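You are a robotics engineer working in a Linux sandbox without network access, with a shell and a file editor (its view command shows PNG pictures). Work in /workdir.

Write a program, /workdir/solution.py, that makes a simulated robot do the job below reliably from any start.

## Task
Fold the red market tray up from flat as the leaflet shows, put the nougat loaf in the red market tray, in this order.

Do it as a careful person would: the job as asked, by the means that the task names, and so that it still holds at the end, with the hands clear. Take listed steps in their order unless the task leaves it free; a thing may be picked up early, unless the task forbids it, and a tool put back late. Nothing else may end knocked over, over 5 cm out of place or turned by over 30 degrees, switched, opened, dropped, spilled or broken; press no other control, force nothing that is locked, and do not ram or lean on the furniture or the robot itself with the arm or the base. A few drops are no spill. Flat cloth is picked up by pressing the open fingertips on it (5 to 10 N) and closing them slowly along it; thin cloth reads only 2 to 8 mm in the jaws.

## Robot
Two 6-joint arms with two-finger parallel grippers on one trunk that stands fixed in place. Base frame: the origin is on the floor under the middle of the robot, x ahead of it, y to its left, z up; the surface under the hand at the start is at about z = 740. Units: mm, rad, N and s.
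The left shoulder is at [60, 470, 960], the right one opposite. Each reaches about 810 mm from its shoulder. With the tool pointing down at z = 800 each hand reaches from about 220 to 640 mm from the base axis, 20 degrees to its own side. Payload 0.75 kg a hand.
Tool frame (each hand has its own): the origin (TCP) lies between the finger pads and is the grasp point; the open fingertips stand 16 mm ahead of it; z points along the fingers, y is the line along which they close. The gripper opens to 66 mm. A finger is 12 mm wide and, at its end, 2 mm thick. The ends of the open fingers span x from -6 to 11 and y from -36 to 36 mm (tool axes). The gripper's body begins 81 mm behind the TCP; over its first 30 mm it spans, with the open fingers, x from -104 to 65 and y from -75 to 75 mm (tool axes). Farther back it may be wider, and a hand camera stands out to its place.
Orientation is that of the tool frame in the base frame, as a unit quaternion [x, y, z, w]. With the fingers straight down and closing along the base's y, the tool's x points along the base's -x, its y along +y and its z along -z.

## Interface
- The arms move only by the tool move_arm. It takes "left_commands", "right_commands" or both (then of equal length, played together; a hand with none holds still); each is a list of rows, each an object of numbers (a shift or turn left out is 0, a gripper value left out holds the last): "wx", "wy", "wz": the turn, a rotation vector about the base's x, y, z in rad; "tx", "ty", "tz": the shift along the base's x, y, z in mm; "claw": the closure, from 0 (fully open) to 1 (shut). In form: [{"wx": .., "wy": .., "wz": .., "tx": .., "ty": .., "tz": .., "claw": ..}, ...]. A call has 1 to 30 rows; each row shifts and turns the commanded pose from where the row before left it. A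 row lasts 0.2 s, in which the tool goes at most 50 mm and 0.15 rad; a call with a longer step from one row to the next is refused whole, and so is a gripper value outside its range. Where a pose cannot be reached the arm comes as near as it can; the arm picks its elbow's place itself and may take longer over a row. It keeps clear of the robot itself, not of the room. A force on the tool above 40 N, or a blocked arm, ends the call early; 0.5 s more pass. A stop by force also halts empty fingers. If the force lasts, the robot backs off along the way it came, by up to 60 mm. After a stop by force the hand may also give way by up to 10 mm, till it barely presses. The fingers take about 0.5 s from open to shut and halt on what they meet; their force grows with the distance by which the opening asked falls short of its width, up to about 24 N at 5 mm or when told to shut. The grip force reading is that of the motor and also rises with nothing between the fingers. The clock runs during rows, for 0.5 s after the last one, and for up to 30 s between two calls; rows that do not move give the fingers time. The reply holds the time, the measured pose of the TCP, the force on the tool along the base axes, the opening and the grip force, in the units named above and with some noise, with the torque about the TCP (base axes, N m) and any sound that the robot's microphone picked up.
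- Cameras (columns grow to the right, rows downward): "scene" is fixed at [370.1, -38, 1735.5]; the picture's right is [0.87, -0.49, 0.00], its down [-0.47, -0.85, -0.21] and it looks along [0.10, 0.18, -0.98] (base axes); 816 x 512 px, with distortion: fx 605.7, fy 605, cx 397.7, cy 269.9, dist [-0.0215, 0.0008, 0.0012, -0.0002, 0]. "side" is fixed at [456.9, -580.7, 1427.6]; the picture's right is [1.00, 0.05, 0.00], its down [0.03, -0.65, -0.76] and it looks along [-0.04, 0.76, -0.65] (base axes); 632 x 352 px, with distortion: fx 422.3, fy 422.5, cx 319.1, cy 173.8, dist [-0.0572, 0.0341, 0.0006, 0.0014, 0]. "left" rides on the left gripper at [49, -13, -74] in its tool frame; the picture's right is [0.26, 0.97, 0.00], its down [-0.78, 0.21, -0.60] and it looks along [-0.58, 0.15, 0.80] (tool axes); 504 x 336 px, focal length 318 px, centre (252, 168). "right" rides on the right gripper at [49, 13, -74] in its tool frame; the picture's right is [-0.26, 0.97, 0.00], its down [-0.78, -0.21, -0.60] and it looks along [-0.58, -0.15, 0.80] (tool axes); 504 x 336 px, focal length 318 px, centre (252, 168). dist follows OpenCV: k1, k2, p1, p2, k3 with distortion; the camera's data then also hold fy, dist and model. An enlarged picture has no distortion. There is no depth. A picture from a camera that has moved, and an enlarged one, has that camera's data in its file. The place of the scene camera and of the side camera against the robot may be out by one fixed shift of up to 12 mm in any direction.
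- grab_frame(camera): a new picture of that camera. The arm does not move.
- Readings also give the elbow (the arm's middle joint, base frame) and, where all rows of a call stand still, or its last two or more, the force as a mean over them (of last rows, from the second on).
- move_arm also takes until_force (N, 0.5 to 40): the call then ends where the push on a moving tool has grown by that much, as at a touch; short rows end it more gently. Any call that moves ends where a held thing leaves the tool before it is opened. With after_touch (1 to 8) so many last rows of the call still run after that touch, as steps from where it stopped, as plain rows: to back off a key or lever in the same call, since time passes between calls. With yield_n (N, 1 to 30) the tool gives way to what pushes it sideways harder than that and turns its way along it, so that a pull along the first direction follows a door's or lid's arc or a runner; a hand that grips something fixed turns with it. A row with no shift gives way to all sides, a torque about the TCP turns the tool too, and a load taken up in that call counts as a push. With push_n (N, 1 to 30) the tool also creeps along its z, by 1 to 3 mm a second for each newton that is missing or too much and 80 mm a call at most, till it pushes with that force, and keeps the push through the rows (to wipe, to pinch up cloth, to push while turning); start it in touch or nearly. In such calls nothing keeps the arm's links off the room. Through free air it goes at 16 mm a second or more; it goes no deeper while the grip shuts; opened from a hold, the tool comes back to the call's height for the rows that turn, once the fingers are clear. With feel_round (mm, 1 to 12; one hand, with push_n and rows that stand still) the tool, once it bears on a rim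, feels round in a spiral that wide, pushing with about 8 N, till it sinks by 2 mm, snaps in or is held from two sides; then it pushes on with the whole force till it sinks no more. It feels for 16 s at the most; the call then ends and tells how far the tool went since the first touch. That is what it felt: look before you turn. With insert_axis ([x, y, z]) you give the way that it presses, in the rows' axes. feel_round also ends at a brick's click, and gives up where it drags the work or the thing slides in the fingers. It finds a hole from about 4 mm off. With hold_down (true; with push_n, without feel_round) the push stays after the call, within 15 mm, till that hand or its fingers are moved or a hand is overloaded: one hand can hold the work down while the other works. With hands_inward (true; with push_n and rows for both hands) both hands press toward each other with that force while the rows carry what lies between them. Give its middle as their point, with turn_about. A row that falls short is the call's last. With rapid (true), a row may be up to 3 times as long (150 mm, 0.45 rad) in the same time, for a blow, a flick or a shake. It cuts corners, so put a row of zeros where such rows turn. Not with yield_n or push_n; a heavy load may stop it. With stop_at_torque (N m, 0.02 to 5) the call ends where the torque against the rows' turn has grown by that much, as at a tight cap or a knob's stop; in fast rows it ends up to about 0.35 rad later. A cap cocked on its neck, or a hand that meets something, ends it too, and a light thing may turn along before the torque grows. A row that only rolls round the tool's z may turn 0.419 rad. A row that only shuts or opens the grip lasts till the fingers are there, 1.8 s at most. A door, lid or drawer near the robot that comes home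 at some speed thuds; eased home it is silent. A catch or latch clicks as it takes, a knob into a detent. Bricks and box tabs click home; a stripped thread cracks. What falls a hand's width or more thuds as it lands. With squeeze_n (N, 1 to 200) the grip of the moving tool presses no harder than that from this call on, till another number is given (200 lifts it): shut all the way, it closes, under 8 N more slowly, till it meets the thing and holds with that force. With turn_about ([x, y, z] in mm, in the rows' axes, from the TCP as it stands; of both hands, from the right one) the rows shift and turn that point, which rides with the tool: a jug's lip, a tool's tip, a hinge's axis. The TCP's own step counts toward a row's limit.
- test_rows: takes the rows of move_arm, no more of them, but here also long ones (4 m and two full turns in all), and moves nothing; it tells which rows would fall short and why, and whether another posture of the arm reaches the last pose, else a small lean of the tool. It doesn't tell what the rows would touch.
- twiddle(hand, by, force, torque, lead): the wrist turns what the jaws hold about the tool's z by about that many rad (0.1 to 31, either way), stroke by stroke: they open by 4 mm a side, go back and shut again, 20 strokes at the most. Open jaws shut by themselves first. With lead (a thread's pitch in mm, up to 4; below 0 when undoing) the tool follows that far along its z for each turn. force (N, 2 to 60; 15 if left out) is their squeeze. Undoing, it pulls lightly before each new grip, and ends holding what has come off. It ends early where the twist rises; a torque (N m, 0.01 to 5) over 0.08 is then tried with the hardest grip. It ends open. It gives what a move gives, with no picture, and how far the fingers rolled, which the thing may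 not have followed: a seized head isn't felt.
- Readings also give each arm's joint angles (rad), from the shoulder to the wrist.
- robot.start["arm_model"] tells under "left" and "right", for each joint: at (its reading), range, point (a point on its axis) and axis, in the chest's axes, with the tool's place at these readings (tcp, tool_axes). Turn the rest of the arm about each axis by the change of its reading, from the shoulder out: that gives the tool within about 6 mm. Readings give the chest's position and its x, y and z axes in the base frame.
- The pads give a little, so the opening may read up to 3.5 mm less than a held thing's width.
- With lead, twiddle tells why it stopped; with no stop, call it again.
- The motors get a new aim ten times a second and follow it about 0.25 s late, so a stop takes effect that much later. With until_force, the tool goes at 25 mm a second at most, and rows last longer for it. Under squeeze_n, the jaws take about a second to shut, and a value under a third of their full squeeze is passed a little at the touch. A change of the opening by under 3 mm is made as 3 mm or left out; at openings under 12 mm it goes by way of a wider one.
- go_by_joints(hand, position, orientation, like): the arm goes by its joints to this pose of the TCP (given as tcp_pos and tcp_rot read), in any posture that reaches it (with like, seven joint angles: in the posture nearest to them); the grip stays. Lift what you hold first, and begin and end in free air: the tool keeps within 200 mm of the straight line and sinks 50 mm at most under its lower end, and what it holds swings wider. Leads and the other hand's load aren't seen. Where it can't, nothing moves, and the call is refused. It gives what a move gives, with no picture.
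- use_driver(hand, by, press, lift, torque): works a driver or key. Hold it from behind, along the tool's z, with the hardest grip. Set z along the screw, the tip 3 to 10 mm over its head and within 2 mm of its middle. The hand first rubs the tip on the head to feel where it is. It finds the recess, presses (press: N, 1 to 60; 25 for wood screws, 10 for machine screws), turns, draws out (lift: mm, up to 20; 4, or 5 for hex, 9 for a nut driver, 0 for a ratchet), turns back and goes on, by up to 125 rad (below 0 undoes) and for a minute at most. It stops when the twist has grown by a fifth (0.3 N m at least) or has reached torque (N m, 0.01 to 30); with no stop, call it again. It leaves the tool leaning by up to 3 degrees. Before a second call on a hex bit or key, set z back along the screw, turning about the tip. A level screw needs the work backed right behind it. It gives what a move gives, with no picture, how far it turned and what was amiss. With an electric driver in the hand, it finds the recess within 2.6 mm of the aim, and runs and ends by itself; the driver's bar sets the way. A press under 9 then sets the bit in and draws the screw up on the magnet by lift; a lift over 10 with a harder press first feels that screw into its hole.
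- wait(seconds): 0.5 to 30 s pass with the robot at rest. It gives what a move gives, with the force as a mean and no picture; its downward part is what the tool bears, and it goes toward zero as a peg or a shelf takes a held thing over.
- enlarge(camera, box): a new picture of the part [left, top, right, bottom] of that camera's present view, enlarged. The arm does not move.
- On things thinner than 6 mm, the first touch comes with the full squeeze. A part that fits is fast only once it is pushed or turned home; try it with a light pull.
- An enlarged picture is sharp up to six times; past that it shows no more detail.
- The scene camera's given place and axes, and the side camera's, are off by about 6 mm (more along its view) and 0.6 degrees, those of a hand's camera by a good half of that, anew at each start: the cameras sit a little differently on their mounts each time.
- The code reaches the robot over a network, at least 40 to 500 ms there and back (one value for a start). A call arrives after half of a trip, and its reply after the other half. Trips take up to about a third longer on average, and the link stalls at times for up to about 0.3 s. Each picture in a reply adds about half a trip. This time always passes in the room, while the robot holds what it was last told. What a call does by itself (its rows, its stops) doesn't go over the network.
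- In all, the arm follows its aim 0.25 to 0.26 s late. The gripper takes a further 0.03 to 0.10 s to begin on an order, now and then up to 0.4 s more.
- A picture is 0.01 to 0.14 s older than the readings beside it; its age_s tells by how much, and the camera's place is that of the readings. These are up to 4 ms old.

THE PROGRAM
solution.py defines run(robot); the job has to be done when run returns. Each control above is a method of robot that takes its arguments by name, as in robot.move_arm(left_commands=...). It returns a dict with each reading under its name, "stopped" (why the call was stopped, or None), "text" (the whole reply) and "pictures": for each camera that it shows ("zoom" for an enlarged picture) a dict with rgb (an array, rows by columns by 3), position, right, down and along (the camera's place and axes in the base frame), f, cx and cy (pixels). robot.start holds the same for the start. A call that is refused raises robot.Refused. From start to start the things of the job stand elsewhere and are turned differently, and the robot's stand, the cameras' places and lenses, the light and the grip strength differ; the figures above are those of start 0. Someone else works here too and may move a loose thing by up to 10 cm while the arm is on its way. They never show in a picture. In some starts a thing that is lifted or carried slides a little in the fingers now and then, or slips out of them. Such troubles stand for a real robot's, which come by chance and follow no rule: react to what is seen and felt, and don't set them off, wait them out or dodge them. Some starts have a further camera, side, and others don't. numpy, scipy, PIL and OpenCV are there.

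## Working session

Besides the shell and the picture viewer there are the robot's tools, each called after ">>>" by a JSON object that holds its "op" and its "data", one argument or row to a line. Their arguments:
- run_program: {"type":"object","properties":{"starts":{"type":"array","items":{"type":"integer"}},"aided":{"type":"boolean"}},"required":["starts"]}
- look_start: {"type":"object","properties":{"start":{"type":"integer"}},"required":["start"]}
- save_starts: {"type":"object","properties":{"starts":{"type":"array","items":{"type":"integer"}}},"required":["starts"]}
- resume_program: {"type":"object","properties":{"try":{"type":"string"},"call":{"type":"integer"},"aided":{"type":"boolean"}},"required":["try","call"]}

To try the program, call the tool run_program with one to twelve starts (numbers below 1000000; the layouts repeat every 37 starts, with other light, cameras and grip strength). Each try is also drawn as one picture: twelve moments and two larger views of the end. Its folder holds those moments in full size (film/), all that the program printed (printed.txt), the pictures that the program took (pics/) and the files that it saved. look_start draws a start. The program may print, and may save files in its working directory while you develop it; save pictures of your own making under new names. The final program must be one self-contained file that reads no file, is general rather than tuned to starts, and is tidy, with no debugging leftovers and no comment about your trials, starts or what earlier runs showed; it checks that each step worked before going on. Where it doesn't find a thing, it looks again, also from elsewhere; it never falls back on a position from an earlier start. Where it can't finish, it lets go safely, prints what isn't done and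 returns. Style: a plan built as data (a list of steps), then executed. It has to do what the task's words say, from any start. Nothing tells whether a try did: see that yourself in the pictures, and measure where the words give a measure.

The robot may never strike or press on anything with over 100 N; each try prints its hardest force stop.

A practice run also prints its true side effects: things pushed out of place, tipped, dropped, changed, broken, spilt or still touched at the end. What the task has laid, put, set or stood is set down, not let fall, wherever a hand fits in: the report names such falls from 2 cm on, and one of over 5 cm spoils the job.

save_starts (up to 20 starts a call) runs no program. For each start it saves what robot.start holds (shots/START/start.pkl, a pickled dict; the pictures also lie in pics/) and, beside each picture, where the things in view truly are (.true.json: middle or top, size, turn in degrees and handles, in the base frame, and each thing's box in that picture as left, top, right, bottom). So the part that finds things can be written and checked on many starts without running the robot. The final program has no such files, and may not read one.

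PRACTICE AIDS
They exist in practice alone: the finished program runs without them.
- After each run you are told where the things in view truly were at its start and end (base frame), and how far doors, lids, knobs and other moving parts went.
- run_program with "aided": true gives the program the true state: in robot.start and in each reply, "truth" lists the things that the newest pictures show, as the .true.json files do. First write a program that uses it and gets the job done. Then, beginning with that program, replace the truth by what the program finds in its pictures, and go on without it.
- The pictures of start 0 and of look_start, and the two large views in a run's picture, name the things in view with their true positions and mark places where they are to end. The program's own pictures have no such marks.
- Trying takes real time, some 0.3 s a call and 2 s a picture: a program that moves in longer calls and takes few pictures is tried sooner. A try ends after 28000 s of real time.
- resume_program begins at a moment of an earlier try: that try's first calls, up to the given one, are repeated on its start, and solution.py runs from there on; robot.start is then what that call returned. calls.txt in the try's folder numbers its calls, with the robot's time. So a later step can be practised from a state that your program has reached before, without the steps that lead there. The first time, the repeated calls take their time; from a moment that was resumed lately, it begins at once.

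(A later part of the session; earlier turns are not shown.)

```bash
cd /workdir && ls && wc -l src/*.py && cat dev/mk.py && cat src/a_core.py
```

```text
dev
log.txt
pics
runs
shots
solution.py
src
start0
  362 src/a_core.py
  298 src/b_vision.py
  123 src/c_room.py
  222 src/d_plans.py
  561 src/e_job.py
   32 src/f_plan.py
   12 src/z_run.py
 1610 total
"""mk.py 'code of run' [RUN STATE]"""
import sys,glob,pickle,zlib,base64,re,os,numpy as np
open('/workdir/solution.py','w').write('def run(robot): pass\n')
os.chdir('/workdir'); src=''.join(open(f).read() for f in sorted(glob.glob('src/[a-y]_*.py')))+open('dev/dbg.py').read(); st='STATE=None\n'
if len(sys.argv)>2:
    d=sorted(glob.glob('runs/'+sys.argv[2]+'/'+sys.argv[3]+'.state') or glob.glob('runs/'+sys.argv[2]+'*/'+sys.argv[3]+'.state'))[-1]; k=int(re.search(r'start(\d+)',d).group(1)); s0=pickle.load(open(f'shots/{k}/start.pkl','rb'))
    for c in s0['pictures'].values(): c['rgb']=c['rgb'].shape
    s=open(d).read(); st='inf=np.inf\nSTATE='+s+'\nSTART0='+repr(base64.b64encode(zlib.compress(pickle.dumps(s0))))+'\n'; print(d,eval(s,dict(inf=0,np=np))['calls'])
a=sys.argv[1]
body=open('dev/'+a+'.py').read() if os.path.exists('dev/'+a+'.py') else 'def run(robot):\n    global CHEAT\n    job=begin(robot); '+a+'\n'
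out=src+st+body; compile(out,'s','exec'); open('solution.py','w').write(out)
"""Fold the red market tray up from flat and put the nougat loaf into it.

Lengths are in mm, forces in N and angles in degrees (joint angles in rad).
A pose is a 4 x 4 matrix.
"""
import math
from collections import namedtuple
from itertools import product

import cv2
import numpy as np
from scipy.ndimage import map_coordinates, maximum_filter
from scipy.optimize import least_squares
from scipy.spatial.transform import Rotation

TABLE = 740.0
HANDS = ("left", "right")


class Failed(Exception):
    """A step could not be done."""


class Missed(Exception):
    """A grip came to nothing; the step may be tried again."""


# ---------------------------------------------------------------- poses

def vec(*values):
    return np.array(values, float)


def sin(degrees):
    return math.sin(math.radians(degrees))


def cos(degrees):
    return math.cos(math.radians(degrees))


def shift(x=0.0, y=0.0, z=0.0):
    pose = np.eye(4)
    pose[:3, 3] = x, y, z
    return pose


def turn(rotvec):
    pose = np.eye(4)
    pose[:3, :3] = cv2.Rodrigues(np.array(rotvec, float))[0]
    return pose


def rot_x(degrees):
    return turn([np.radians(degrees), 0, 0])


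def rot_y(degrees):
    return turn([0, np.radians(degrees), 0])


def rot_z(degrees):
    return turn([0, 0, np.radians(degrees)])


def inverse(pose):
    return np.linalg.inv(pose)


def spun(radians, axis):
    """Rotation matrices about a coordinate axis, for an array of angles."""
    i, j = (axis + 1) % 3, (axis + 2) % 3
    matrices = np.zeros(np.shape(radians) + (3, 3))
    matrices[..., axis, axis] = 1
    matrices[..., i, i] = matrices[..., j, j] = np.cos(radians)
    matrices[..., j, i], matrices[..., i, j] = np.sin(radians), -np.sin(radians)
    return matrices


def on_table(places):
    """The poses of things that stand at these places (x, y, yaw)."""
    places = np.asarray(places, float)
    poses = np.zeros(places.shape[:-1] + (4, 4)) + shift(0, 0, TABLE)
    poses[..., :3, :3], poses[..., :2, 3] = spun(np.radians(places[..., 2]), 2), places[..., :2]
    return poses


def grid(*axes):
    return np.stack(np.meshgrid(*axes, indexing="ij"), axis=-1)


def carry(pose, points):
    """Points moved by one pose, or the same list of points by each of many."""
    origin = pose[:3, 3] if pose.ndim == 2 else pose[..., None, :3, 3]
    return np.asarray(points, float) @ np.swapaxes(pose[..., :3, :3], -1, -2) + origin


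def difference(to, start):
    """Shift and rotation vector, in base axes, that lead from one pose to another."""
    rotvec = Rotation.from_matrix(to[:3, :3] @ start[:3, :3].T).as_rotvec()
    return np.r_[to[:3, 3] - start[:3, 3], rotvec]


def displaced(pose, step):
    """The pose after a shift and a turn about its own origin, both in base axes."""
    moved = turn(step[3:]) @ pose
    moved[:3, 3] = pose[:3, 3] + step[:3]
    return moved


def wrap(degrees, period=360):
    return (degrees + period / 2) % period - period / 2


DOWN = np.diag([-1.0, 1.0, -1.0, 1.0])      # fingers straight down, closing along y
FLIPS = (DOWN, rot_z(180) @ DOWN)           # the two ways round that the jaws can stand
TIP = vec(0, 0, 16)                         # between the fingertips, in the tool frame
WRIST = vec(0, 0, -200)                     # where the wrist's axes meet
OPEN = 66.0
# Corners of the gripper's body in the tool frame: its rail and the cameras on either side.
BODY = np.array([(x, side * y, z) for x, y in ((15, 75), (-15, 75), (65, 22), (-104, 25))
                 for side in (1, -1) for z in (-81, -115)], float)
FINGERS = vec((0, 38, 16), (0, -38, 16))    # the outer sides of the open fingertips
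ALOFT = 95.0                                # the height over the table at which the hands travel
GIVE = vec(40, 40, 8, 0.12, 0.12, 0.12)     # the most that a command may lead the tool by


# ---------------------------------------------------------------- arms

# A waypoint: the pose of the working point of the tool, the force that it is to exert
# there (base axes) and the opening of the jaws.
Way = namedtuple("Way", "pose force opening", defaults=(None, None))


class Arm:
    """Kinematics of one arm, with the give and the friction of its joints."""

    JOINTS = [0, 1, 3, 4, 5, 6]
    UPPER_ARM, FOREARM, CROOK = 305.84, 300.0, 0.1958           # the upper arm is crooked by that many rad
    STIFFNESS = vec(43, 265, 227, 10.4, 37, 10.4)               # N m / rad
    DEAD_BAND = vec(1.9, 12.4, 6.8, 3.8, 2.9, 3.2) / 1000       # rad

    def __init__(self, name, start):
        model = start["arm_model"][name]
        chest = np.round(start["chest position"])
        self.name = name
        self.side = 1 if name == "left" else -1
        self.home = np.array(model["at"])[self.JOINTS]
        self.limits = np.array(model["range"])[self.JOINTS]
        self.points = np.array(model["point"])[self.JOINTS] + chest
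        self.axes = np.array(model["axis"], float)[self.JOINTS]
        self.axes /= np.linalg.norm(self.axes, axis=1)[:, None]
        self.home_tool = shift(*(model["tcp"] + chest)) @ turn(
            Rotation.from_matrix(np.transpose(model["tool_axes"])).as_rotvec())
        self.zero = np.zeros(6)         # what the joint readings are off by
        self.slack = np.zeros(6)        # the side of its dead band that each joint is on
        self.read(start)
        self.mount = inverse(self.reading) @ camera_pose(start["pictures"][name])
        self.command = shift(*self.reading[:3, 3] + vec(0, 0, 7)) @ DOWN
        self.aim = self.tool

    def read(self, reply):
        rotvec = Rotation.from_quat(reply[self.name + "_tcp_rot"]).as_rotvec()
        self.reading = shift(*reply[self.name + "_tcp_pos"]) @ turn(rotvec)
        self.angles = self.solve(self.reading, np.array(reply[self.name + "_joint angles"])[self.JOINTS])
        self.force = np.array(reply[self.name + "_ft_force"])
        self.moment = np.array(reply[self.name + "_moment"])
        self.opening = reply[self.name + "_grip_width"]

    @property
    def tool(self):
        """Where the tool truly is."""
        return self.forward(self.angles + self.zero)[0]

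    @property
    def tips(self):
        return self.tool @ shift(*TIP)

    def forward(self, angles):
        """The tool's pose, and a point on and the direction of each joint's axis."""
        pose, points, axes = np.eye(4), [], []
        for point, axis, angle in zip(self.points, self.axes, angles - self.home):
            points.append(carry(pose, point))
            axes.append(pose[:3, :3] @ axis)
            pose = pose @ shift(*point) @ turn(axis * angle) @ shift(*-point)
        return pose @ self.home_tool, np.array(points), np.array(axes)

    def solve(self, pose, angles):
        for _ in range(40):
            tool, points, axes = self.forward(angles)
            error = difference(pose, tool)
            if np.abs(error[:3]).max() < 0.01 and np.abs(error[3:]).max() < 5e-5:
                break
            jacobian = np.c_[np.cross(axes, tool[:3, 3] - points), axes].T
            step = np.linalg.lstsq(jacobian, error, rcond=None)[0]
            angles = angles + step * min(1, 0.3 / np.abs(step).max())
        return angles

    def stretch(self, tools):
        """From the shoulder to the wrist, for one pose of the tool or many."""
        return tools[..., :3, :3] @ WRIST + tools[..., :3, 3] - self.points[1]

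    def posture(self, tools):
        """The joint angles for poses of the tool, with the elbow up and the wrist bent forward."""
        x, y, z = np.moveaxis(self.stretch(tools), -1, 0)
        bearing, slope = np.arctan2(y, x), np.arctan2(np.hypot(x, y), z)
        reach = np.sqrt(x * x + y * y + z * z)
        upper, fore = (slope + sign * np.arccos(np.clip((a * a + reach ** 2 - b * b) / (2 * a * reach), -1, 1))
                       for sign, a, b in ((-1, self.UPPER_ARM, self.FOREARM), (1, self.FOREARM, self.UPPER_ARM)))
        hand = spun(-fore, 1) @ spun(-bearing, 2) @ tools[..., :3, :3]
        return np.stack([-self.side * bearing, upper - self.CROOK, fore - upper + self.CROOK,
                         -self.side * np.arctan2(hand[..., 1, 2], hand[..., 0, 2]),
                         np.arccos(np.clip(hand[..., 2, 2], -1, 1)),
                         -self.side * np.arctan2(hand[..., 2, 1], -hand[..., 2, 0])], -1)

    def strain(self, poses, room):
        """How awkward it is to take the fingertips through a row of poses, or each of many rows: up to 1 will do."""
        tools = np.array(poses) @ shift(*-TIP)
        reach = np.linalg.norm(self.stretch(tools), axis=-1)
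        roll, bend, spin = np.moveaxis(self.posture(tools)[..., 3:], -1, 0)
        body, fingers = carry(tools, BODY), carry(tools, FINGERS)
        return np.max([(reach - 480) / 85, (360 - reach) / 120, (1 - bend) / 0.65, (bend - 1.6) / 0.5,
                       np.abs(roll) - 1, (np.abs(np.unwrap(spin)) - 1.8) / 1.1,
                       (55 - room.clearance(body).min(axis=-1)) / 40, (40 - room.clearance(fingers).min(axis=-1)) / 40,
                       (TABLE + 40 - body[..., 2].min(axis=-1)) / 32], axis=(0, -1))

    def command_for(self, angles, force, point):
        """The pose to command so that the joints rest at these angles and exert the force."""
        tool, points, axes = self.forward(angles)
        loads = [((points[2] + points[4]) / 2, vec(0, 0, 10.0), 3),
                 (points[4] + 0.45 * (tool[:3, 3] - points[4]), vec(0, 0, 1.57), 6)]
        if force is not None:
            loads.append((carry(tool, point), force, 6))
        torque = np.zeros(6)
        for place, load, n in loads:
            torque[:n] += np.sum(np.cross(place - points[:n], load) * axes[:n], axis=1) / 1000
        aim = angles - self.zero + self.DEAD_BAND * self.slack + torque / self.STIFFNESS
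        return self.forward(aim)[0]

    def plan(self, ways, point, step):
        """Commanded poses and openings, row by row, that take the working point along the ways."""
        angles = self.solve(self.aim, self.angles + self.zero)
        here, rows = self.aim @ shift(*point), []
        for way in ways:
            whole = difference(way.pose, here)
            count = int(np.ceil(max(np.linalg.norm(whole[:3]) / step, np.linalg.norm(whole[3:]) / 0.11, 1)))
            for i in range(1, count + 1):
                self.aim = displaced(here, whole * i / count) @ shift(*-point)
                before, angles = angles, self.solve(self.aim, angles)
                self.slack = np.clip(self.slack + (angles - before) / 0.001, -1, 1)
                if way.force is not None and way.force[2] < 0:
                    self.slack[1] = 1
                rows.append((self.command_for(angles, way.force, point), way.opening))
            here = way.pose
        return rows

    def row(self, command, opening):
        step = difference(command, self.command)
        step[:3] *= min(1, 49 / (np.linalg.norm(step[:3]) + 1e-9))
        step[3:] *= min(1, 0.149 / (np.linalg.norm(step[3:]) + 1e-9))
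        self.command = displaced(self.command, step)
        row = dict(zip(("tx", "ty", "tz", "wx", "wy", "wz"), map(float, step)))
        if opening is not None:
            row["claw"] = float(np.clip(1 - opening / OPEN, 0, 1))
        return row


class Rig:
    """Both arms and the cameras."""

    def __init__(self, robot):
        self.robot = robot
        self.arms = {name: Arm(name, robot.start) for name in HANDS}
        self.left, self.right = self.arms.values()
        self.room = Room()
        self.scene_error = np.zeros(6)
        self.clicks = 0
        self.reply = robot.start

    def take(self, reply):
        self.reply = reply
        self.clicks += sum(line.count("click") for line in reply["text"].splitlines() if line.startswith("heard"))
        if "left_tcp_pos" in reply:
            for arm in self.arms.values():
                arm.read(reply)
        return reply

    def move(self, paths, point=TIP, step=30, rest=0, free=False, **options):
        """Lead the arms along their ways. A free move touches nothing, so it shows what the command is off by."""
        rows = {}
        for arm, ways in paths.items():
            if free:
                arm.aim = arm.tool
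            rows[arm] = arm.plan(ways, np.asarray(point, float), step)
        count = max(map(len, rows.values())) + rest + free
        for first in range(0, count, 30):
            commands = {arm.name + "_commands": [arm.row(*planned[min(i, len(planned) - 1)])
                                                 for i in range(first, min(count, first + 30))]
                        for arm, planned in rows.items()}
            if self.take(self.robot.move_arm(**commands, **options))["stopped"]:
                for arm in paths:
                    arm.command, arm.aim = arm.reading, arm.tool
                return False
        if free:
            for arm in paths:
                miss = difference(arm.tool, arm.aim)
                far = np.linalg.norm(miss[:3]) > 8 or np.linalg.norm(miss[3:]) > 0.04
                arm.command = displaced(arm.command, miss * (1 if far else 0.7))
        return True

    def wait(self, seconds):
        self.take(self.robot.wait(seconds=seconds))

    def follow(self, arm, ways, within=3.0):
        """Lead the fingertips along ways that meet resistance, making up for the arm's give."""
        bias = np.zeros(6)
        for way in ways:
            for _ in range(3):
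                if self.move({arm: [way._replace(pose=displaced(way.pose, bias))]}, step=15):
                    miss = difference(way.pose, arm.tips)
                    bias = np.clip(bias + 0.6 * miss, -GIVE, GIVE)
                    if np.linalg.norm(miss[:3]) < within:
                        break

    def travel(self, goals, opening=None, **options):
        """Take the fingertips to these poses joint by joint, high over everything on the table."""
        paths = {}
        for arm, goal in goals.items():
            start, end = arm.angles + arm.zero, arm.posture(goal @ shift(*-TIP))
            count = int(np.abs(end - start) @ vec(7, 7, 6, 5, 5, 5)) + 2
            between = [arm.forward(angles)[0] @ shift(*TIP) for angles in np.linspace(start, end, count)[1:-1]]
            poses = [self.aloft(pose) for pose in (arm.tips, *between, goal)] + [goal]
            paths[arm] = [Way(poses[0])] + [Way(pose, opening=opening) for pose in poses[1:]]
        return self.move(paths, step=40, free=True, **options)

    def aloft(self, pose):
        """The pose of the fingertips, raised till the hand is clear of everything."""
        for rise in np.arange(0, 200, 10) + max(0, TABLE + ALOFT - pose[2, 3]):
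            raised = shift(0, 0, rise) @ pose
            body = carry(raised, BODY - TIP)
            if self.room.clearance(body).min() > 25 and body[:, 2].min() > TABLE + ALOFT:
                break
        return raised

    def hand_view(self, arm):
        picture = self.take(self.robot.grab_frame(camera=arm.name))["pictures"][arm.name]
        return View(picture, arm.tool @ arm.mount)

    def scene_view(self, centre=None, radius=None):
        """The whole scene without distortion, or the part of it round a place."""
        camera = self.robot.start["pictures"]["scene"]
        height, width = camera["rgb"].shape[:2]
        box = [0, 0, width, height]
        if centre is not None:
            x, y, z = carry(inverse(camera_pose(camera)), centre)
            half = min(radius * camera["f"] / z, height / 2) * vec(width / height, 1)
            middle = np.clip(vec(camera["cx"], camera["cy"]) + camera["f"] * vec(x, y) / z,
                             half, vec(width, height) - half)
            box = [int(v) for v in (*(middle - half), *(middle + half))]
        picture = self.take(self.robot.enlarge(camera="scene", box=box))["pictures"]["zoom"]
        return View(picture, displaced(camera_pose(picture), self.scene_error))
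```

```bash
cd /workdir && cat src/b_vision.py
```

```text
# ---------------------------------------------------------------- pictures

def camera_pose(picture):
    axes = np.transpose([picture["right"], picture["down"], picture["along"]])
    return shift(*picture["position"]) @ turn(Rotation.from_matrix(axes).as_rotvec())


class View:
    """A picture without distortion, its camera, and what is card and what is table in it."""

    def __init__(self, picture, pose):
        self.pose = pose
        self.focal = picture["f"]
        self.centre = vec(picture["cx"], picture["cy"]) - 0.5
        self.rgb = picture["rgb"].astype(np.float32)
        red, green, blue = np.moveaxis(self.rgb, 2, 0)
        self.redness = red - (green + blue) / 2
        reddish = self.redness > 0.35 * red + 8
        self.table = np.percentile(green[~reddish], 80)
        self.light = green / self.table
        grey = np.median(self.rgb[~reddish & (np.abs(self.light - 1) < 0.15)], axis=0)
        red, green, blue = np.moveaxis(cv2.blur(self.rgb, (3, 3)) / grey, 2, 0)
        self.card = reddish & (green - blue < 0.23 * (red - blue))         # the floor tiles are browner
        self.evidence = np.where(self.card, 1, -1.0 * (self.light > 0.55)).astype(np.float32)

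    def project(self, points, pose=None):
        local = carry(inverse(self.pose if pose is None else pose), points)
        return self.centre + self.focal * local[..., :2] / np.maximum(local[..., 2:], 1)

    def sample(self, image, pixels):
        return map_coordinates(image, [pixels[..., 1], pixels[..., 0]], order=1, cval=np.nan)


# ---------------------------------------------------------------- the tray

# The tray's frame lies on the table under the middle of the floor, x along the tray.
CARD = 2.0                          # thickness
HALF_LENGTH, HALF_WIDTH = 90.5, 52.0
HEIGHT = 47.0
EAR_CREASE, TOP_CREASE, INNER_CREASE, FLAP_END = 88.5, 137.5, 142.0, 188.1

Panel = namedtuple("Panel", "parent crease outward corners")


def blank_panels():
    """The panels of the flat blank. Ends are numbered by the sign of x, sides by that of y."""
    def mirrored(half):
        return [(x, y) for x, y in half] + [(x, -y) for x, y in reversed(half)]

    panels = {"floor": Panel(None, None, None, np.array(mirrored([(-90.5, 52), (90.5, 52)])))}
    for side in (1, -1):
        corners = np.array([(-88.7, 52), (88.7, 52), (88.7, 99.1), (-88.7, 99.1)]) * (1, side)
        panels["wall", side] = Panel("floor", vec(0, side * HALF_WIDTH, 1), vec(0, side, 0), corners)
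        for end in (1, -1):
            corners = np.array([(88.5, 54), (133.4, 54), (136.4, 57), (136.4, 81.5), (111, 96), (88.5, 97.5)])
            panels["ear", end, side] = Panel(("wall", side), vec(end * EAR_CREASE, 0, 1), vec(end, 0, 0),
                                             corners * (end, side))
    for end in (1, -1):
        parent = "floor"
        for name, half in (("outer", [(HALF_LENGTH, 53), (138.5, 53)]),
                           ("top", [(TOP_CREASE, 50), (INNER_CREASE, 49.8)]),
                           ("inner", [(INNER_CREASE, 49.8), (FLAP_END, 46.8)])):
            panels[name, end] = Panel(parent, vec(end * half[0][0], 0, 1), vec(end, 0, 0),
                                      np.array(mirrored(half)) * (end, 1))
            parent = name, end
    return panels


def flap(end):
    """The three creases of the flap that is rolled up into an end wall."""
    return [(name, end) for name in ("outer", "top", "inner")]


def rim_samples(corners, spacing=4.0):
    """Points along the edges of a panel, on its two faces, and the direction of the edge."""
    points, directions = [], []
    for a, b in zip(corners, np.roll(corners, -1, axis=0)):
        length = np.linalg.norm(b - a)
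        for t in np.arange(3, length - 2, spacing) / length:
            x, y = a + (b - a) * t
            if not (abs(x) > FLAP_END - 0.1 and 15 < abs(y) < 40):      # the tabs stand out here
                points.append([(x, y, 0.1), (x, y, CARD - 0.1)])
                directions.append((*(b - a) / length, 0))
    return np.array(points), np.array(directions)


PANELS = blank_panels()
CREASES = [name for name in PANELS if name != "floor"]
WALLS = [("wall", side) for side in (1, -1)]
RIMS = {name: rim_samples(panel.corners) for name, panel in PANELS.items()}


class Tray:
    """Where the tray is and how far each crease is folded: x, y, yaw and the crease angles."""

    def __init__(self, values):
        self.values = np.array(values, float)

    def __getitem__(self, crease):
        return self.values[3 + CREASES.index(crease)]

    def __setitem__(self, crease, angle):
        self.values[3 + CREASES.index(crease)] = angle

    @property
    def place(self):
        return self.values[:3]

    @property
    def pose(self):
        return on_table(self.place)

    def moved(self, place):
        return Tray([*place, *self.values[3:]])

    def placed(self):
        """For each panel, the pose that takes its points from the flat blank to the base frame."""
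        poses = {"floor": self.pose}
        for name, angle in zip(CREASES, self.values[3:]):
            parent, crease, outward, _ = PANELS[name]
            fold = turn(vec(outward[1], -outward[0], 0) * np.radians(angle))
            poses[name] = poses[parent] @ shift(*crease) @ fold @ shift(*-crease)
        return poses

    def folded(self, angles):
        """The tray with some of its creases at other angles."""
        return Tray([*self.values[:3], *(angles.get(name, self[name]) for name in CREASES)])

    def crease(self, name, along=0.0):
        """A frame on a crease, so far along the tray's x or y: its y points to the parent panel."""
        parent, point, outward, _ = PANELS[name]
        point = point + along * np.abs(outward[[1, 0, 2]])
        return self.placed()[parent] @ shift(*point) @ rot_z(np.degrees(np.arctan2(outward[0], -outward[1])))

    def rim(self):
        poses = self.placed()
        return (np.concatenate([carry(poses[name], RIMS[name][0]) for name in PANELS]),
                np.concatenate([RIMS[name][1] @ poses[name][:3, :3].T for name in PANELS]))

    def silhouette(self, project, shape):
        mask = np.zeros(shape, np.uint8)
        for name, pose in self.placed().items():
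            corners = [(x, y, z) for x, y in PANELS[name].corners for z in (0, CARD)]
            pixels = np.clip(project(carry(pose, corners)), -4000, 4000)
            cv2.fillConvexPoly(mask, cv2.convexHull(np.int32(pixels * 8)), 1, shift=3)
        return mask


def match_outline(view, pose, tray, reach):
    """Pair points on the tray's outline with the card's edge, looked for within reach pixels."""
    points, directions = tray.rim()
    pixels = view.project(points, pose)
    along = view.project(points[:, 0] + directions, pose) - pixels[:, 0]
    normals = along[:, ::-1] * (1, -1) / (np.linalg.norm(along, axis=1)[:, None] + 1e-9)
    mask = tray.silhouette(lambda p: view.project(p, pose), view.card.shape).astype(np.float32)
    middle, half = pixels.mean(axis=1), np.abs(np.sum((pixels[:, 1] - pixels[:, 0]) * normals, axis=1)) / 2
    ahead, behind = (view.sample(mask, middle + normals * sign * (half + 3)[:, None]) for sign in (1, -1))
    normals *= np.where(ahead < 0.1, 1, -1)[:, None]
    index = np.flatnonzero((ahead < 0.1) & (behind > 0.9) | (behind < 0.1) & (ahead > 0.9))
    normals = normals[index]
    face = np.argmax(np.sum(pixels[index] * normals[:, None], axis=2), axis=1)
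    pixels = pixels[index, face]

    steps = np.arange(-reach - 4, reach + 7)
    lines = pixels[:, None] + normals[:, None] * steps[:, None]
    redness, light = view.sample(view.redness, lines), view.sample(view.light, lines)
    card = view.sample(view.card.astype(np.float32), lines)
    i = np.arange(3, len(steps) - 6)
    level = (redness[:, i - 3] + redness[:, i + 4]) / 2
    edge = ((redness[:, i] >= level) & (redness[:, i + 1] < level) & (card[:, i - 3] > 0.9)
            & (redness[:, i + 4] < 0.35 * redness[:, i - 3]) & (light[:, i + 5] > 0.55))
    offsets = np.where(edge, steps[i] + (redness[:, i] - level) / (redness[:, i] - redness[:, i + 1] + 1e-6), 1e3)
    offsets = offsets[np.arange(len(index)), np.abs(offsets).argmin(axis=1)]
    found = np.abs(offsets) <= reach
    return index[found], face[found], normals[found], (pixels + normals * offsets[:, None])[found]


Fit = namedtuple("Fit", "tray cameras covariance count")


def fit_outline(views, tray, doubt, camera_doubt, reaches):
    """Fit the tray's values, and a step of each camera, to the card's edges in the views.

    The doubts are the standard deviations of the first guess; 0 keeps a value as it is."""
    size = len(tray.values)
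    doubt = np.r_[np.broadcast_to(doubt, size), np.tile(np.repeat(camera_doubt, 3), len(views))]
    free = np.flatnonzero(doubt)

    def unpack(x):
        change = np.zeros(len(doubt))
        change[free] = x * doubt[free]
        return Tray(tray.values + change[:size]), change[size:].reshape(-1, 6)

    def misses(x):
        model, steps = unpack(x)
        points = model.rim()[0]
        return np.concatenate([
            np.sum((view.project(points[index, face], displaced(view.pose, step)) - edges) * normals, axis=1)
            for view, step, (index, face, normals, edges) in zip(views, steps, pairs)])

    x = np.zeros(len(free))
    for reach in reaches:
        model, steps = unpack(x)
        pairs = [match_outline(view, displaced(view.pose, step), model, reach) for view, step in zip(views, steps)]
        scale, miss = max(0.5, reach / 6), misses(x)
        jacobian = np.transpose([(misses(x + 1e-3 * unit) - miss) / 1e-3 for unit in np.eye(len(x))])
        for _ in range(4):
            weight = 0.25 / (scale ** 2 + miss ** 2)
            information = jacobian.T @ (jacobian * weight[:, None]) + np.eye(len(x))
            change = -np.linalg.solve(information, jacobian.T @ (weight * miss) + x)
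            x, miss = x + change, miss + jacobian @ change
    covariance = np.zeros((len(doubt), len(doubt)))
    covariance[np.ix_(free, free)] = np.linalg.inv(information) * np.outer(doubt[free], doubt[free])
    return Fit(*unpack(x), covariance, int(np.sum(np.abs(miss) < 1)))


def search_tray(views, tray, yaws, cell=4.0):
    """The place and yaw at which the tray, folded as it is, covers the red in the views best, and how well (up to 1)."""
    xs, ys, half = np.arange(50, 850, cell), np.arange(-500, 650, cell), int(230 / cell)
    table = grid(xs, ys, [TABLE])[:, :, 0]
    evidence = {view: np.nan_to_num(view.sample(view.evidence, view.project(table))) for view in views}

    def cover(view, yaw):
        def shadow(points):
            """Where points appear on the table, in cells from the corner of the template."""
            eye = view.pose[:3, 3]
            cast = eye + (points - eye) * (TABLE - eye[2]) / (points[:, 2:] - eye[2])
            return (cast[:, :2] - tray.place[:2])[:, ::-1] / cell + half

        template = tray.moved([*tray.place[:2], yaw]).silhouette(shadow, (2 * half + 1,) * 2)
        return cv2.filter2D(evidence[view], -1, template / np.float32(template.sum()), borderType=cv2.BORDER_CONSTANT)

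    scores = np.array([np.mean([cover(view, yaw) for view in views], axis=0) for yaw in yaws])
    k, i, j = np.unravel_index(scores.argmax(), scores.shape)
    return tray.moved([xs[i], ys[j], yaws[k]]), scores.max()


def read_tray(views, expected, before, creases):
    """The tray as the views show it.

    These creases have been worked on: they may be as expected, as they were before, or in between."""
    doubt = np.r_[6, 6, 3, [15 if name in creases else 2 for name in CREASES]]
    changed = any(abs(expected[name] - before[name]) > 15 for name in creases)
    found = []
    for share in (0, 0.5, 1) if changed else (0,):
        guess = expected.folded({name: expected[name] + share * (before[name] - expected[name]) for name in creases})
        guess, _ = search_tray(views, guess, guess.place[2] + np.arange(-40, 41, 4))
        tray = fit_outline(views, guess, doubt, (1, 0.002), (16, 12, 8, 5, 3, 3)).tray
        cover = sum(view.evidence[tray.silhouette(view.project, view.card.shape) > 0].sum() for view in views)
        found.append((cover * (1 - 0.004 * share), tray))
    return max(found, key=lambda entry: entry[0])[1]


# ---------------------------------------------------------------- calibration

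Sight = namedtuple("Sight", "arm angles camera weight")


def sight_of(arm, view, blank):
    """The pose of a hand's camera against the flat blank, or None where too little of it shows."""
    fit = fit_outline([view], blank, 0, (15, 0.07), (60, 45, 30, 20, 12, 8, 5, 3, 3))
    if fit.count < 50:
        return None
    floor = np.diag(vec(0.2, 0.2, 0.2, 0.001, 0.001, 0.001) ** 2)
    weight = np.linalg.cholesky(np.linalg.inv(fit.covariance[-6:, -6:] / 4 + floor)).T
    return Sight(arm, arm.angles, inverse(blank.pose) @ displaced(view.pose, fit.cameras[0]),
                 weight @ np.kron(np.eye(2), blank.pose[:3, :3]))


def calibrate(arms, mounts, groups):
    """Fit joint zeros, camera mounts and the blank's place to groups of (blank, sights of it)."""
    doubt = np.r_[np.tile(np.r_[np.radians(vec(1, 1, 1, 2, 2, 2)), 5, 5, 5, [0.007] * 3], len(arms)),
                  np.tile([15, 15, 2], len(groups))]

    def unpack(x):
        x = x * doubt
        hands = {arm: (x[12 * i:12 * i + 6], displaced(mounts[arm], x[12 * i + 6:12 * i + 12]))
                 for i, arm in enumerate(arms)}
        return hands, [blank.values[:3] + change for (blank, _), change in zip(groups, x[12 * len(arms):].reshape(-1, 3))]

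    def misses(x):
        hands, places = unpack(x)
        found = [x]
        for (_, sights), place in zip(groups, places):
            to_blank = inverse(Tray(place).pose)
            for arm, angles, camera, weight in sights:
                zero, mount = hands[arm]
                found.append(weight @ difference(to_blank @ arm.forward(angles + zero)[0] @ mount, camera))
        return np.concatenate(found)

    result = least_squares(misses, np.zeros(len(doubt)), loss="soft_l1", f_scale=2.5, max_nfev=15)
    hands, places = unpack(result.x)
    for arm in arms:
        arm.zero, arm.mount = hands[arm]
        arm.aim = arm.tool
    return places, np.sqrt(np.mean(result.fun[len(doubt):] ** 2))
```

```bash
cd /workdir && cat src/c_room.py src/d_plans.py
```

```text
# ---------------------------------------------------------------- the room

PLATFORM_FRONT, PLATFORM_TOP, PLATFORM_UNDERSIDE = 190.0, 835.0, 772.0      # of the robot's own platform
FINISHED_TRAY = 2 * vec(HALF_LENGTH, HALF_WIDTH, HEIGHT / 2) + CARD
LOAF = vec(144, 54, 34)
LOAF_CORNERS = LOAF * [(0.5, 0.5, 1), (-0.5, 0.5, 1), (-0.5, -0.5, 1), (0.5, -0.5, 1)]
LOAF_GROUND = np.arange(250, 720, 6), np.arange(-480, 250, 6), np.arange(0, 180, 5)         # where it may lie
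LOAF_CONTRAST = 0.13
LOAF_SQUEEZE = 6.2
LEAFLET_HALF_WIDTH, LEAFLET_HEIGHT, LEAFLET_LEAN = 210.0, 265.0, 30.0
# The two dark red drawings on the leaflet: to the right of and up from the middle of its foot.
DRAWINGS = ([(50, 33), (188, 33), (188, 113), (50, 113)],
            [(-3, 31), (37, 54), (38, 82), (-54, 124), (-96, 103), (-95, 76)])


class Room:
    """What the hands and the tray have to keep clear of. Places are (x, y, yaw)."""

    def __init__(self):
        self.near_edge = PLATFORM_FRONT
        self.leaflet = None         # the middle of its foot; its x points to the back
        self.loaf = None
        self.tray = None            # only while it is finished and the loaf is being moved

    def clearance(self, points):
        """About how far each point is from the nearest obstacle."""
        flat = np.float32(points).reshape(-1, 3).T

        def seen_from(place):
            pose = np.float32(inverse(on_table(place)))
            return pose[:3, :3] @ flat + pose[:3, 3:]

        gaps = np.maximum(flat[0] - PLATFORM_FRONT, np.maximum(flat[2] - PLATFORM_TOP, PLATFORM_UNDERSIDE - flat[2]))
        if self.leaflet is not None:
            back, along, up = seen_from(self.leaflet)
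            beside = np.maximum(np.abs(along) - LEAFLET_HALF_WIDTH, up - LEAFLET_HEIGHT)
            gaps = np.minimum(gaps, np.maximum(up * sin(LEAFLET_LEAN) - back * cos(LEAFLET_LEAN), beside))
        for place, (length, width, height) in ((self.loaf, LOAF), (self.tray, FINISHED_TRAY)):
            if place is not None:
                x, y, up = np.abs(seen_from(place))
                gaps = np.minimum(gaps, np.maximum(np.maximum(x - length / 2, y - width / 2), up - height))
        return gaps.reshape(points.shape[:-1])


def edge_pairs(corners, gap, count):
    """For each edge of an anticlockwise polygon, points just inside it and just outside it."""
    corners = np.array(corners, float)
    edges = np.roll(corners, -1, axis=0) - corners
    outward = edges[:, ::-1] * (1, -1) / np.linalg.norm(edges, axis=1)[:, None]
    points = corners[:, None] + edges[:, None] * np.linspace(0.1, 0.9, count)[:, None]
    return np.array([points - gap * outward[:, None], points + gap * outward[:, None]])


def best_place(view, image, pairs, score, axes):
    """Of a grid of places, the one at which the image steps down best across a thing's edges."""
    places = grid(*axes).reshape(-1, 3)
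    scores = []
    for some in np.array_split(places, len(places) // 5000 + 1):
        pixels = view.project(carry(on_table(some), pairs.reshape(-1, 3))).astype(np.float32)
        values = cv2.remap(image, pixels, None, cv2.INTER_LINEAR, borderValue=np.nan)
        scores.append(score(*np.moveaxis(values.reshape(-1, *pairs.shape[:-1]), 1, 0)))
    scores = np.concatenate(scores)
    return places[scores.argmax()], scores.max()


def mean_seen(values, axis):
    """The mean of the values that lie within the picture."""
    return np.nansum(values, axis) / np.maximum(np.isfinite(values).sum(axis), 1)


def around(place, span, step):
    return [np.arange(-span, span + step / 2, step) + value for value in place]


def find_leaflet(view, tray):
    """The leaflet's place, by its two dark drawings, and how well they show (up to 1)."""
    blank = cv2.dilate(tray.silhouette(view.project, view.card.shape), np.ones((7, 7)))
    image = cv2.blur(np.float32(view.card & (blank == 0)), (3, 3))

    def pairs(gap):
        right, up = np.moveaxis(np.concatenate([edge_pairs(corners, gap, 3) for corners in DRAWINGS], axis=1), -1, 0)
        return np.stack([up * sin(LEAFLET_LEAN), -right, up * cos(LEAFLET_LEAN)], axis=-1)

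    def score(inside, outside):
        return np.nan_to_num(inside - outside).mean(axis=(1, 2))

    axes = np.arange(400, 900, 10), np.arange(-250, 550, 10), np.arange(-30, 31, 6)
    place, quality = best_place(view, image, pairs(9), score, axes)
    return best_place(view, image, pairs(2.5), score, around(place, 9, 1))[0], quality


def find_near_edge(view):
    """The table's edge on the robot's side: where the picture turns dark going towards the robot."""
    xs = np.arange(400, PLATFORM_FRONT, -4)
    pixels = view.project(grid(xs, np.arange(-200, 400, 10), [TABLE])[:, :, 0])
    dark = view.sample(np.float32((view.light < 0.55) & (view.rgb[..., 0] < 0.7 * view.table)), pixels)
    shares = np.nansum(dark, axis=1) / np.maximum(np.isfinite(dark).sum(axis=1), 1)
    beyond = np.flatnonzero(np.convolve(shares > 0.6, np.ones(4), "valid") == 4)
    return float(xs[beyond[0]]) if len(beyond) else PLATFORM_FRONT


def find_loaf(view, axes, share=0.7):
    """The loaf's place on a grid, by its pale top, and the contrast of its edges; such a share of them must show."""
    image = cv2.GaussianBlur(np.minimum(view.rgb[..., 0], 1.15 * view.rgb[..., 1]) / view.table, (3, 3), 0.6)

    def pairs(gap):
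        flat = edge_pairs(LOAF_CORNERS[:, :2], gap, 5)
        return np.concatenate([flat, np.full(flat.shape[:-1] + (1,), LOAF[2])], axis=-1)

    def score(inside, outside):
        steps = np.minimum(np.fmin.reduce(inside, axis=(1, 2), keepdims=True) - outside, 0.25)
        seen = np.isfinite(steps)
        weakest = np.where(seen.any(axis=2), mean_seen(steps, 2), 1).min(axis=1)
        return (mean_seen(steps, (1, 2)) + weakest) / 2 * (seen.mean(axis=(1, 2)) >= share)

    def sharpness(inside, outside):
        return mean_seen(np.minimum(inside - outside, 0.25), (1, 2))

    place, contrast = best_place(view, image, pairs(6), score, axes)
    place = best_place(view, image, pairs(3), sharpness, around(place, 6, 1))[0]
    return best_place(view, image, pairs(1.5), sharpness, around(place, 2, 0.5))[0], contrast


# ---------------------------------------------------------------- ways to move the hands

# One way to do a thing: what the skill needs to know, the telling poses of the fingertips and
# states of the tray by which it is rated, and what counts against it beyond these.
Option = namedtuple("Option", "choice poses trays handicap", defaults=((), 0.0))
Bite = namedtuple("Bite", "opening entry touch shut out")

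RUN_UP = 40.0           # the fingers go straight in from this far back
WALL_LIMIT = 131.0      # as far as the creases round the floor go
EAR_TUCK = 148.0        # from where an ear springs back to square


def springs_back_to(angle):
    """Where a crease comes to rest after it has been folded to an angle."""
    return 0.66 * (angle - 14)


def run_up(pose):
    return pose @ shift(0, 0, -RUN_UP)


def on_panel(crease, angle, out, pitch, flip):
    """Fingertips so far out from a crease, with the jaws parallel to its panel folded to the angle."""
    return crease @ rot_x(90 - angle) @ shift(0, 0, out) @ rot_y(pitch) @ flip


def bite_of(crease, rest, angle, pitch, flip, least=8):
    """How to grip a flap that rests at one angle with jaws that stand at a steeper one.

    The lower finger goes in clear of the flap's edge, moves up to it and stays there while the
    jaws shut; the fingertips then hold the flap so far out from its crease."""
    gap, slope = HEIGHT * sin(angle - rest), np.tan(np.radians(angle - rest))
    lowest = 1 + 8 * sin(abs(pitch))

    def out_for(lower_finger):
        return max((lowest - lower_finger * cos(angle)) / sin(angle), least + lowest)

    def tips(lower_finger, opening):
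        return (crease @ rot_x(90 - angle) @ shift(0, lower_finger + opening / 2, out_for(lower_finger))
                @ rot_y(pitch) @ flip)

    depth = HEIGHT * cos(angle - rest) - out_for(-gap)
    opening = depth * slope + 22
    return Bite(opening, tips(-gap - 10, opening), tips(-gap - 1, opening), tips(-gap - 1, depth * slope + 4),
                HEIGHT - depth / cos(angle - rest) + 1)


def edged(tray, across, turned=0.0):
    """The tray, turned and moved along its own y."""
    return tray.moved([*carry(tray.pose @ rot_z(turned), vec(0, across, 0))[:2], tray.place[2] + turned])


def pinch_options(tray, ear):
    """One fingertip on the card beside the ear's crease, the other at the ear's edge."""
    level = tray.crease(ear, 68 * ear[2]) @ shift(0, OPEN / 2 - 53, -1)
    for flip in FLIPS:
        yield Option((level, flip), [level @ flip, level @ rot_x(-45) @ flip], [tray])


def lift_options(tray, ear):
    """Grip an ear that stands up a little, turn the blank by it if that helps, and raise its wall."""
    _, end, side = ear
    angle, shares = np.clip(tray[ear] + 26, 50, 75), np.r_[0, np.linspace(0, 1, 13), 0.8, 0.58]
    for turned, away in product((0, -35, 35), (0, 45)):
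        trays = [edged(tray, away * side * share * (i < 14), turned * (i > 0)).folded({("wall", side): 64 * share})
                 for i, share in enumerate(shares)]
        creases = [state.crease(ear, 70 * side) for state in trays]
        for flip, pitch in product(FLIPS, side * end * vec(5, 15, 25, 35)):
            bite = bite_of(creases[0], tray[ear], angle, pitch, flip)
            path = [on_panel(crease, angle - 5 * share, bite.out, pitch, flip) for crease, share in zip(creases, shares)]
            yield Option((bite, path, trays[-1].place), [run_up(bite.entry), bite.entry, *path[1:14:4]],
                         [tray, trays[1], trays[13]], abs(turned) / 250 + away / 900)


def bend_options(tray, wall):
    """Grip a long wall that stands up a little and fold it as far as it goes."""
    rest = tray[wall]
    angle = max(rest, np.clip(rest + 27, 55, 75))
    angles = np.r_[np.linspace(angle, WALL_LIMIT, 12), springs_back_to(WALL_LIMIT) + 5]
    facing = tray["wall", -wall[1]] > 45        # the gripper's rail then has to pass over the other wall
    for away, along in product((0, 45), (0, 55, -55)):
        trays = [edged(tray, away * wall[1] * min(1, i / 9)).folded({wall: a}) for i, a in enumerate(angles)]
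        creases = [state.crease(wall, along) for state in trays]
        for flip, pitch in product(FLIPS, (0, 10, -10) if facing else (0, 25, -25)):
            bite = bite_of(creases[0], rest, angle, pitch, flip, 24 if facing or rest > 45 else 14)
            path = [on_panel(crease, a, bite.out, pitch, flip) for crease, a in zip(creases, angles)]
            yield Option((bite, path, trays[-1].place), [run_up(bite.entry), bite.entry, path[5], path[8], path[11]],
                         [tray, trays[-1]], away / 900 + abs(along) / 1000 + facing * abs(pitch) / 100)


def hold_options(tray, end):
    """Grip the near wall, leaning away from the end that is worked on."""
    wall = "wall", 1
    crease = tray.crease(wall, -45 * end)
    for pitch in (25, 35):
        grips = [on_panel(crease, angle, 22, pitch * end, FLIPS[end < 0]) for angle in (max(tray[wall], 84), 91)]
        yield Option(grips, [run_up(grips[0]), *grips], [tray])


def tuck_options(tray, ear):
    """Grip an ear of a standing wall from above and turn it in."""
    _, end, side = ear
    wall = "wall", side
    states = [(tray[wall], tray[ear]), *((86, a) for a in np.linspace(tray[ear], EAR_TUCK, 18)),
              (82, springs_back_to(EAR_TUCK) + 4)]
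    creases = [tray.folded({wall: angle}).crease(ear, 70 * side) for angle, _ in states]
    for flip in FLIPS:
        path = [on_panel(crease, angle, 33, 90 * side * end, flip) for crease, (_, angle) in zip(creases, states)]
        yield Option(path, [run_up(path[0]), *path[::3]], [tray])


def behind(crease, angle, out, slope, opening, flip):
    """One fingertip on the back of a panel that is folded to the angle; the fingers stand at that slope."""
    return Way(crease @ rot_x(90 - angle) @ shift(0, -1, out) @ rot_x(angle - slope) @ shift(0, opening / 2, 0) @ flip,
               opening=opening)


def crease_options(tray, end):
    """Scoop an end up, clamp the inner wall and the narrow top as one, fold them up and then push them right over."""
    outer, top, inner = flap(end)
    flat = tray.folded({outer: 0, top: 0, inner: 0})
    for flip in FLIPS:
        scoop = [behind(flat.crease(outer), angle, out, 48, opening, flip)
                 for angle, out, opening in ((1.5, 85, 32), (47, 78, 32), (47, 70, 16), (47, HEIGHT - 1, 16))]
        fold = [on_panel(flat.folded({outer: raised}).crease(top), folded, -1, 0, flip)
                for raised, folded in ((47, 0), (42, 15), (35, 35), (20, 70), (10, 90), (7, 65))]
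        push = [behind(flat.crease(top), angle, out, slope, 22, flip)
                for angle, out, slope in ((55, 12, 70), (58, 38, 65), (85, 35, 80), (110, 31, 95), (130, 27, 105),
                                          (145, 24, 110), (156, 22, 110), (125, 28, 100), (88, 36, 88))]
        yield Option((scoop, fold, push), [run_up(scoop[0].pose), scoop[0].pose, *fold[:5:2], push[6].pose], [tray])


def roll_options(tray, end):
    """Push the outer wall up with one finger, then roll the inner wall over and down with the other."""
    outer, inner = ("outer", end), ("inner", end)
    upright = tray.folded({outer: 90, ("top", end): 90})
    for flip in FLIPS:
        ways = [behind(tray.crease(outer), angle, 38, 45, OPEN, flip)
                for angle in (np.clip(tray[outer] - 14, 3, 25), 40, 60, 70, 80, 90)]
        for angle, out, slope in ((69, 26, 45), (95, 26, 55), (115, 28, 68), (135, 30, 82), (150, 33, 90), (163, 36, 90)):
            touch = upright.crease(inner) @ rot_x(180 - angle) @ shift(0, -1, out)
            opening = (carry(inverse(tray.crease(outer)), touch[:3, 3])[1] + 1.5) / sin(slope)
            ways.append(Way(touch @ rot_x(angle + 90 - slope) @ shift(0, -opening / 2, 0) @ flip, opening=opening))
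        shut = tray.crease(outer) @ shift(0, 2, 3) @ flip
        yield Option((ways, shut), [run_up(ways[0].pose), *(way.pose for way in ways[::3]), shut], [tray])


def square_options(tray, wall):
    """Grip a long wall of the closed tray and set it upright."""
    for flip, pitch in product(FLIPS, (0, 25, -25)):
        poses = [on_panel(tray.crease(wall), angle, 22, pitch, flip) for angle in (tray[wall], 93)]
        yield Option(poses, [run_up(poses[0]), *poses])


def top_options(tray, end):
    """Both fingertips on the narrow top of a closed end."""
    for flip in FLIPS:
        pose = tray.pose @ shift((HALF_LENGTH - 2.5) * end, 0, FINISHED_TRAY[2]) @ flip
        yield Option(pose, [pose])


def route_to(start, goal):
    """Closely spaced places on the straight way from one place to another."""
    change = np.subtract(goal, start)
    return np.linspace(start, goal, int(max(np.linalg.norm(change[:2]) / 15, abs(change[2]) / 6)) + 2)


def along_route(grips, route):
    """Options for taking a thing along a route by one of these grips, which are given in its frame."""
    for grip in grips:
        path = on_table(route) @ grip
        yield Option(path, [run_up(path[0]), *path[::len(path) // 5 + 1], path[-1]])


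def floor_grips():
    """Open fingertips on the middle of the tray's floor."""
    return [shift(0, 0, 1 + 7 * sin(lean)) @ rot_z(heading) @ rot_y(-lean) @ DOWN
            for lean in (0, 15, 28) for heading in range(0, 360, 30)]


def wall_grips(tray):
    """Jaws on a long wall that stands up: as it leans, or bending it inwards as far as its ears allow."""
    def angles(side):
        return tray["wall", side], 98 if max(tray["ear", 1, side], tray["ear", -1, side]) < 45 else 88

    return [inverse(tray.pose) @ on_panel(tray.crease(wall), angle, 22, pitch, flip)
            for wall in WALLS if tray[wall] > 60 for angle in angles(wall[1]) for pitch in (0, 22, -22) for flip in FLIPS]


def loaf_grips():
    """Jaws on the long sides of the loaf, at its middle."""
    return [shift(0, 0, 5 + 7 * sin(abs(pitch))) @ rot_y(pitch) @ flip
            for pitch in (0, 15, -15, 28, -28, 38, -38) for flip in FLIPS]


def tipped(along, x, z, angle):
    """The loaf with its left end raised by the angle and its underside, so far along, at x and z."""
    return shift(x, 0, z) @ rot_y(-angle) @ shift(-along)


# A grip that leaves no dent bears only part of the loaf, so it is walked over the tray's right end:
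# first it is leant on the wall by its left end, then it is seesawed in by its right end.
LOAF_WAITS, LOAF_LEANS = -192.0, -124.5     # its middle in the tray's frame, were it lying flat
LEFT_END_GRIP = shift(54, 0, 5) @ FLIPS[1]
RIGHT_END_GRIP = shift(-54, 0, 6) @ rot_y(-11) @ FLIPS[1]
SEESAW = np.array([tipped(*row) for row in (
    (44, -91.5, 49, 25), (44, -91.5, 49, 12), (38, -90, 49, 0), (8, -85, 49, -3), (4, -85, 49, -15), (-4, -85, 49, -28),
    (-12, -85, 49, -34), (72, 10, 2, -31), (72, 40, 2, -27), (72, 62, 2, -22), (72, 66, 2, -12), (72, 71, 2, 0))])


def leaning_path(place, tray):
    """Poses of the loaf: its left end goes up, is drawn over the tray's wall and comes down on it."""
    goal = [*carry(tray.pose, vec(LOAF_LEANS, 0, 0))[:2], tray.place[2]]
    stages = [(place, 0), (place, 15), *((stop, 30) for stop in route_to(place, goal)), (goal, 24)]
    return np.array([on_table(stop) @ tipped(-LOAF[0] / 2, -LOAF[0] / 2, 0, angle) for stop, angle in stages])


def above_loaf(grip):
    """The grip, drawn back along the fingers till they are just clear of the loaf."""
    return grip @ shift(0, 0, (LOAF[2] + 16 - grip[2, 3]) / grip[2, 2])
```

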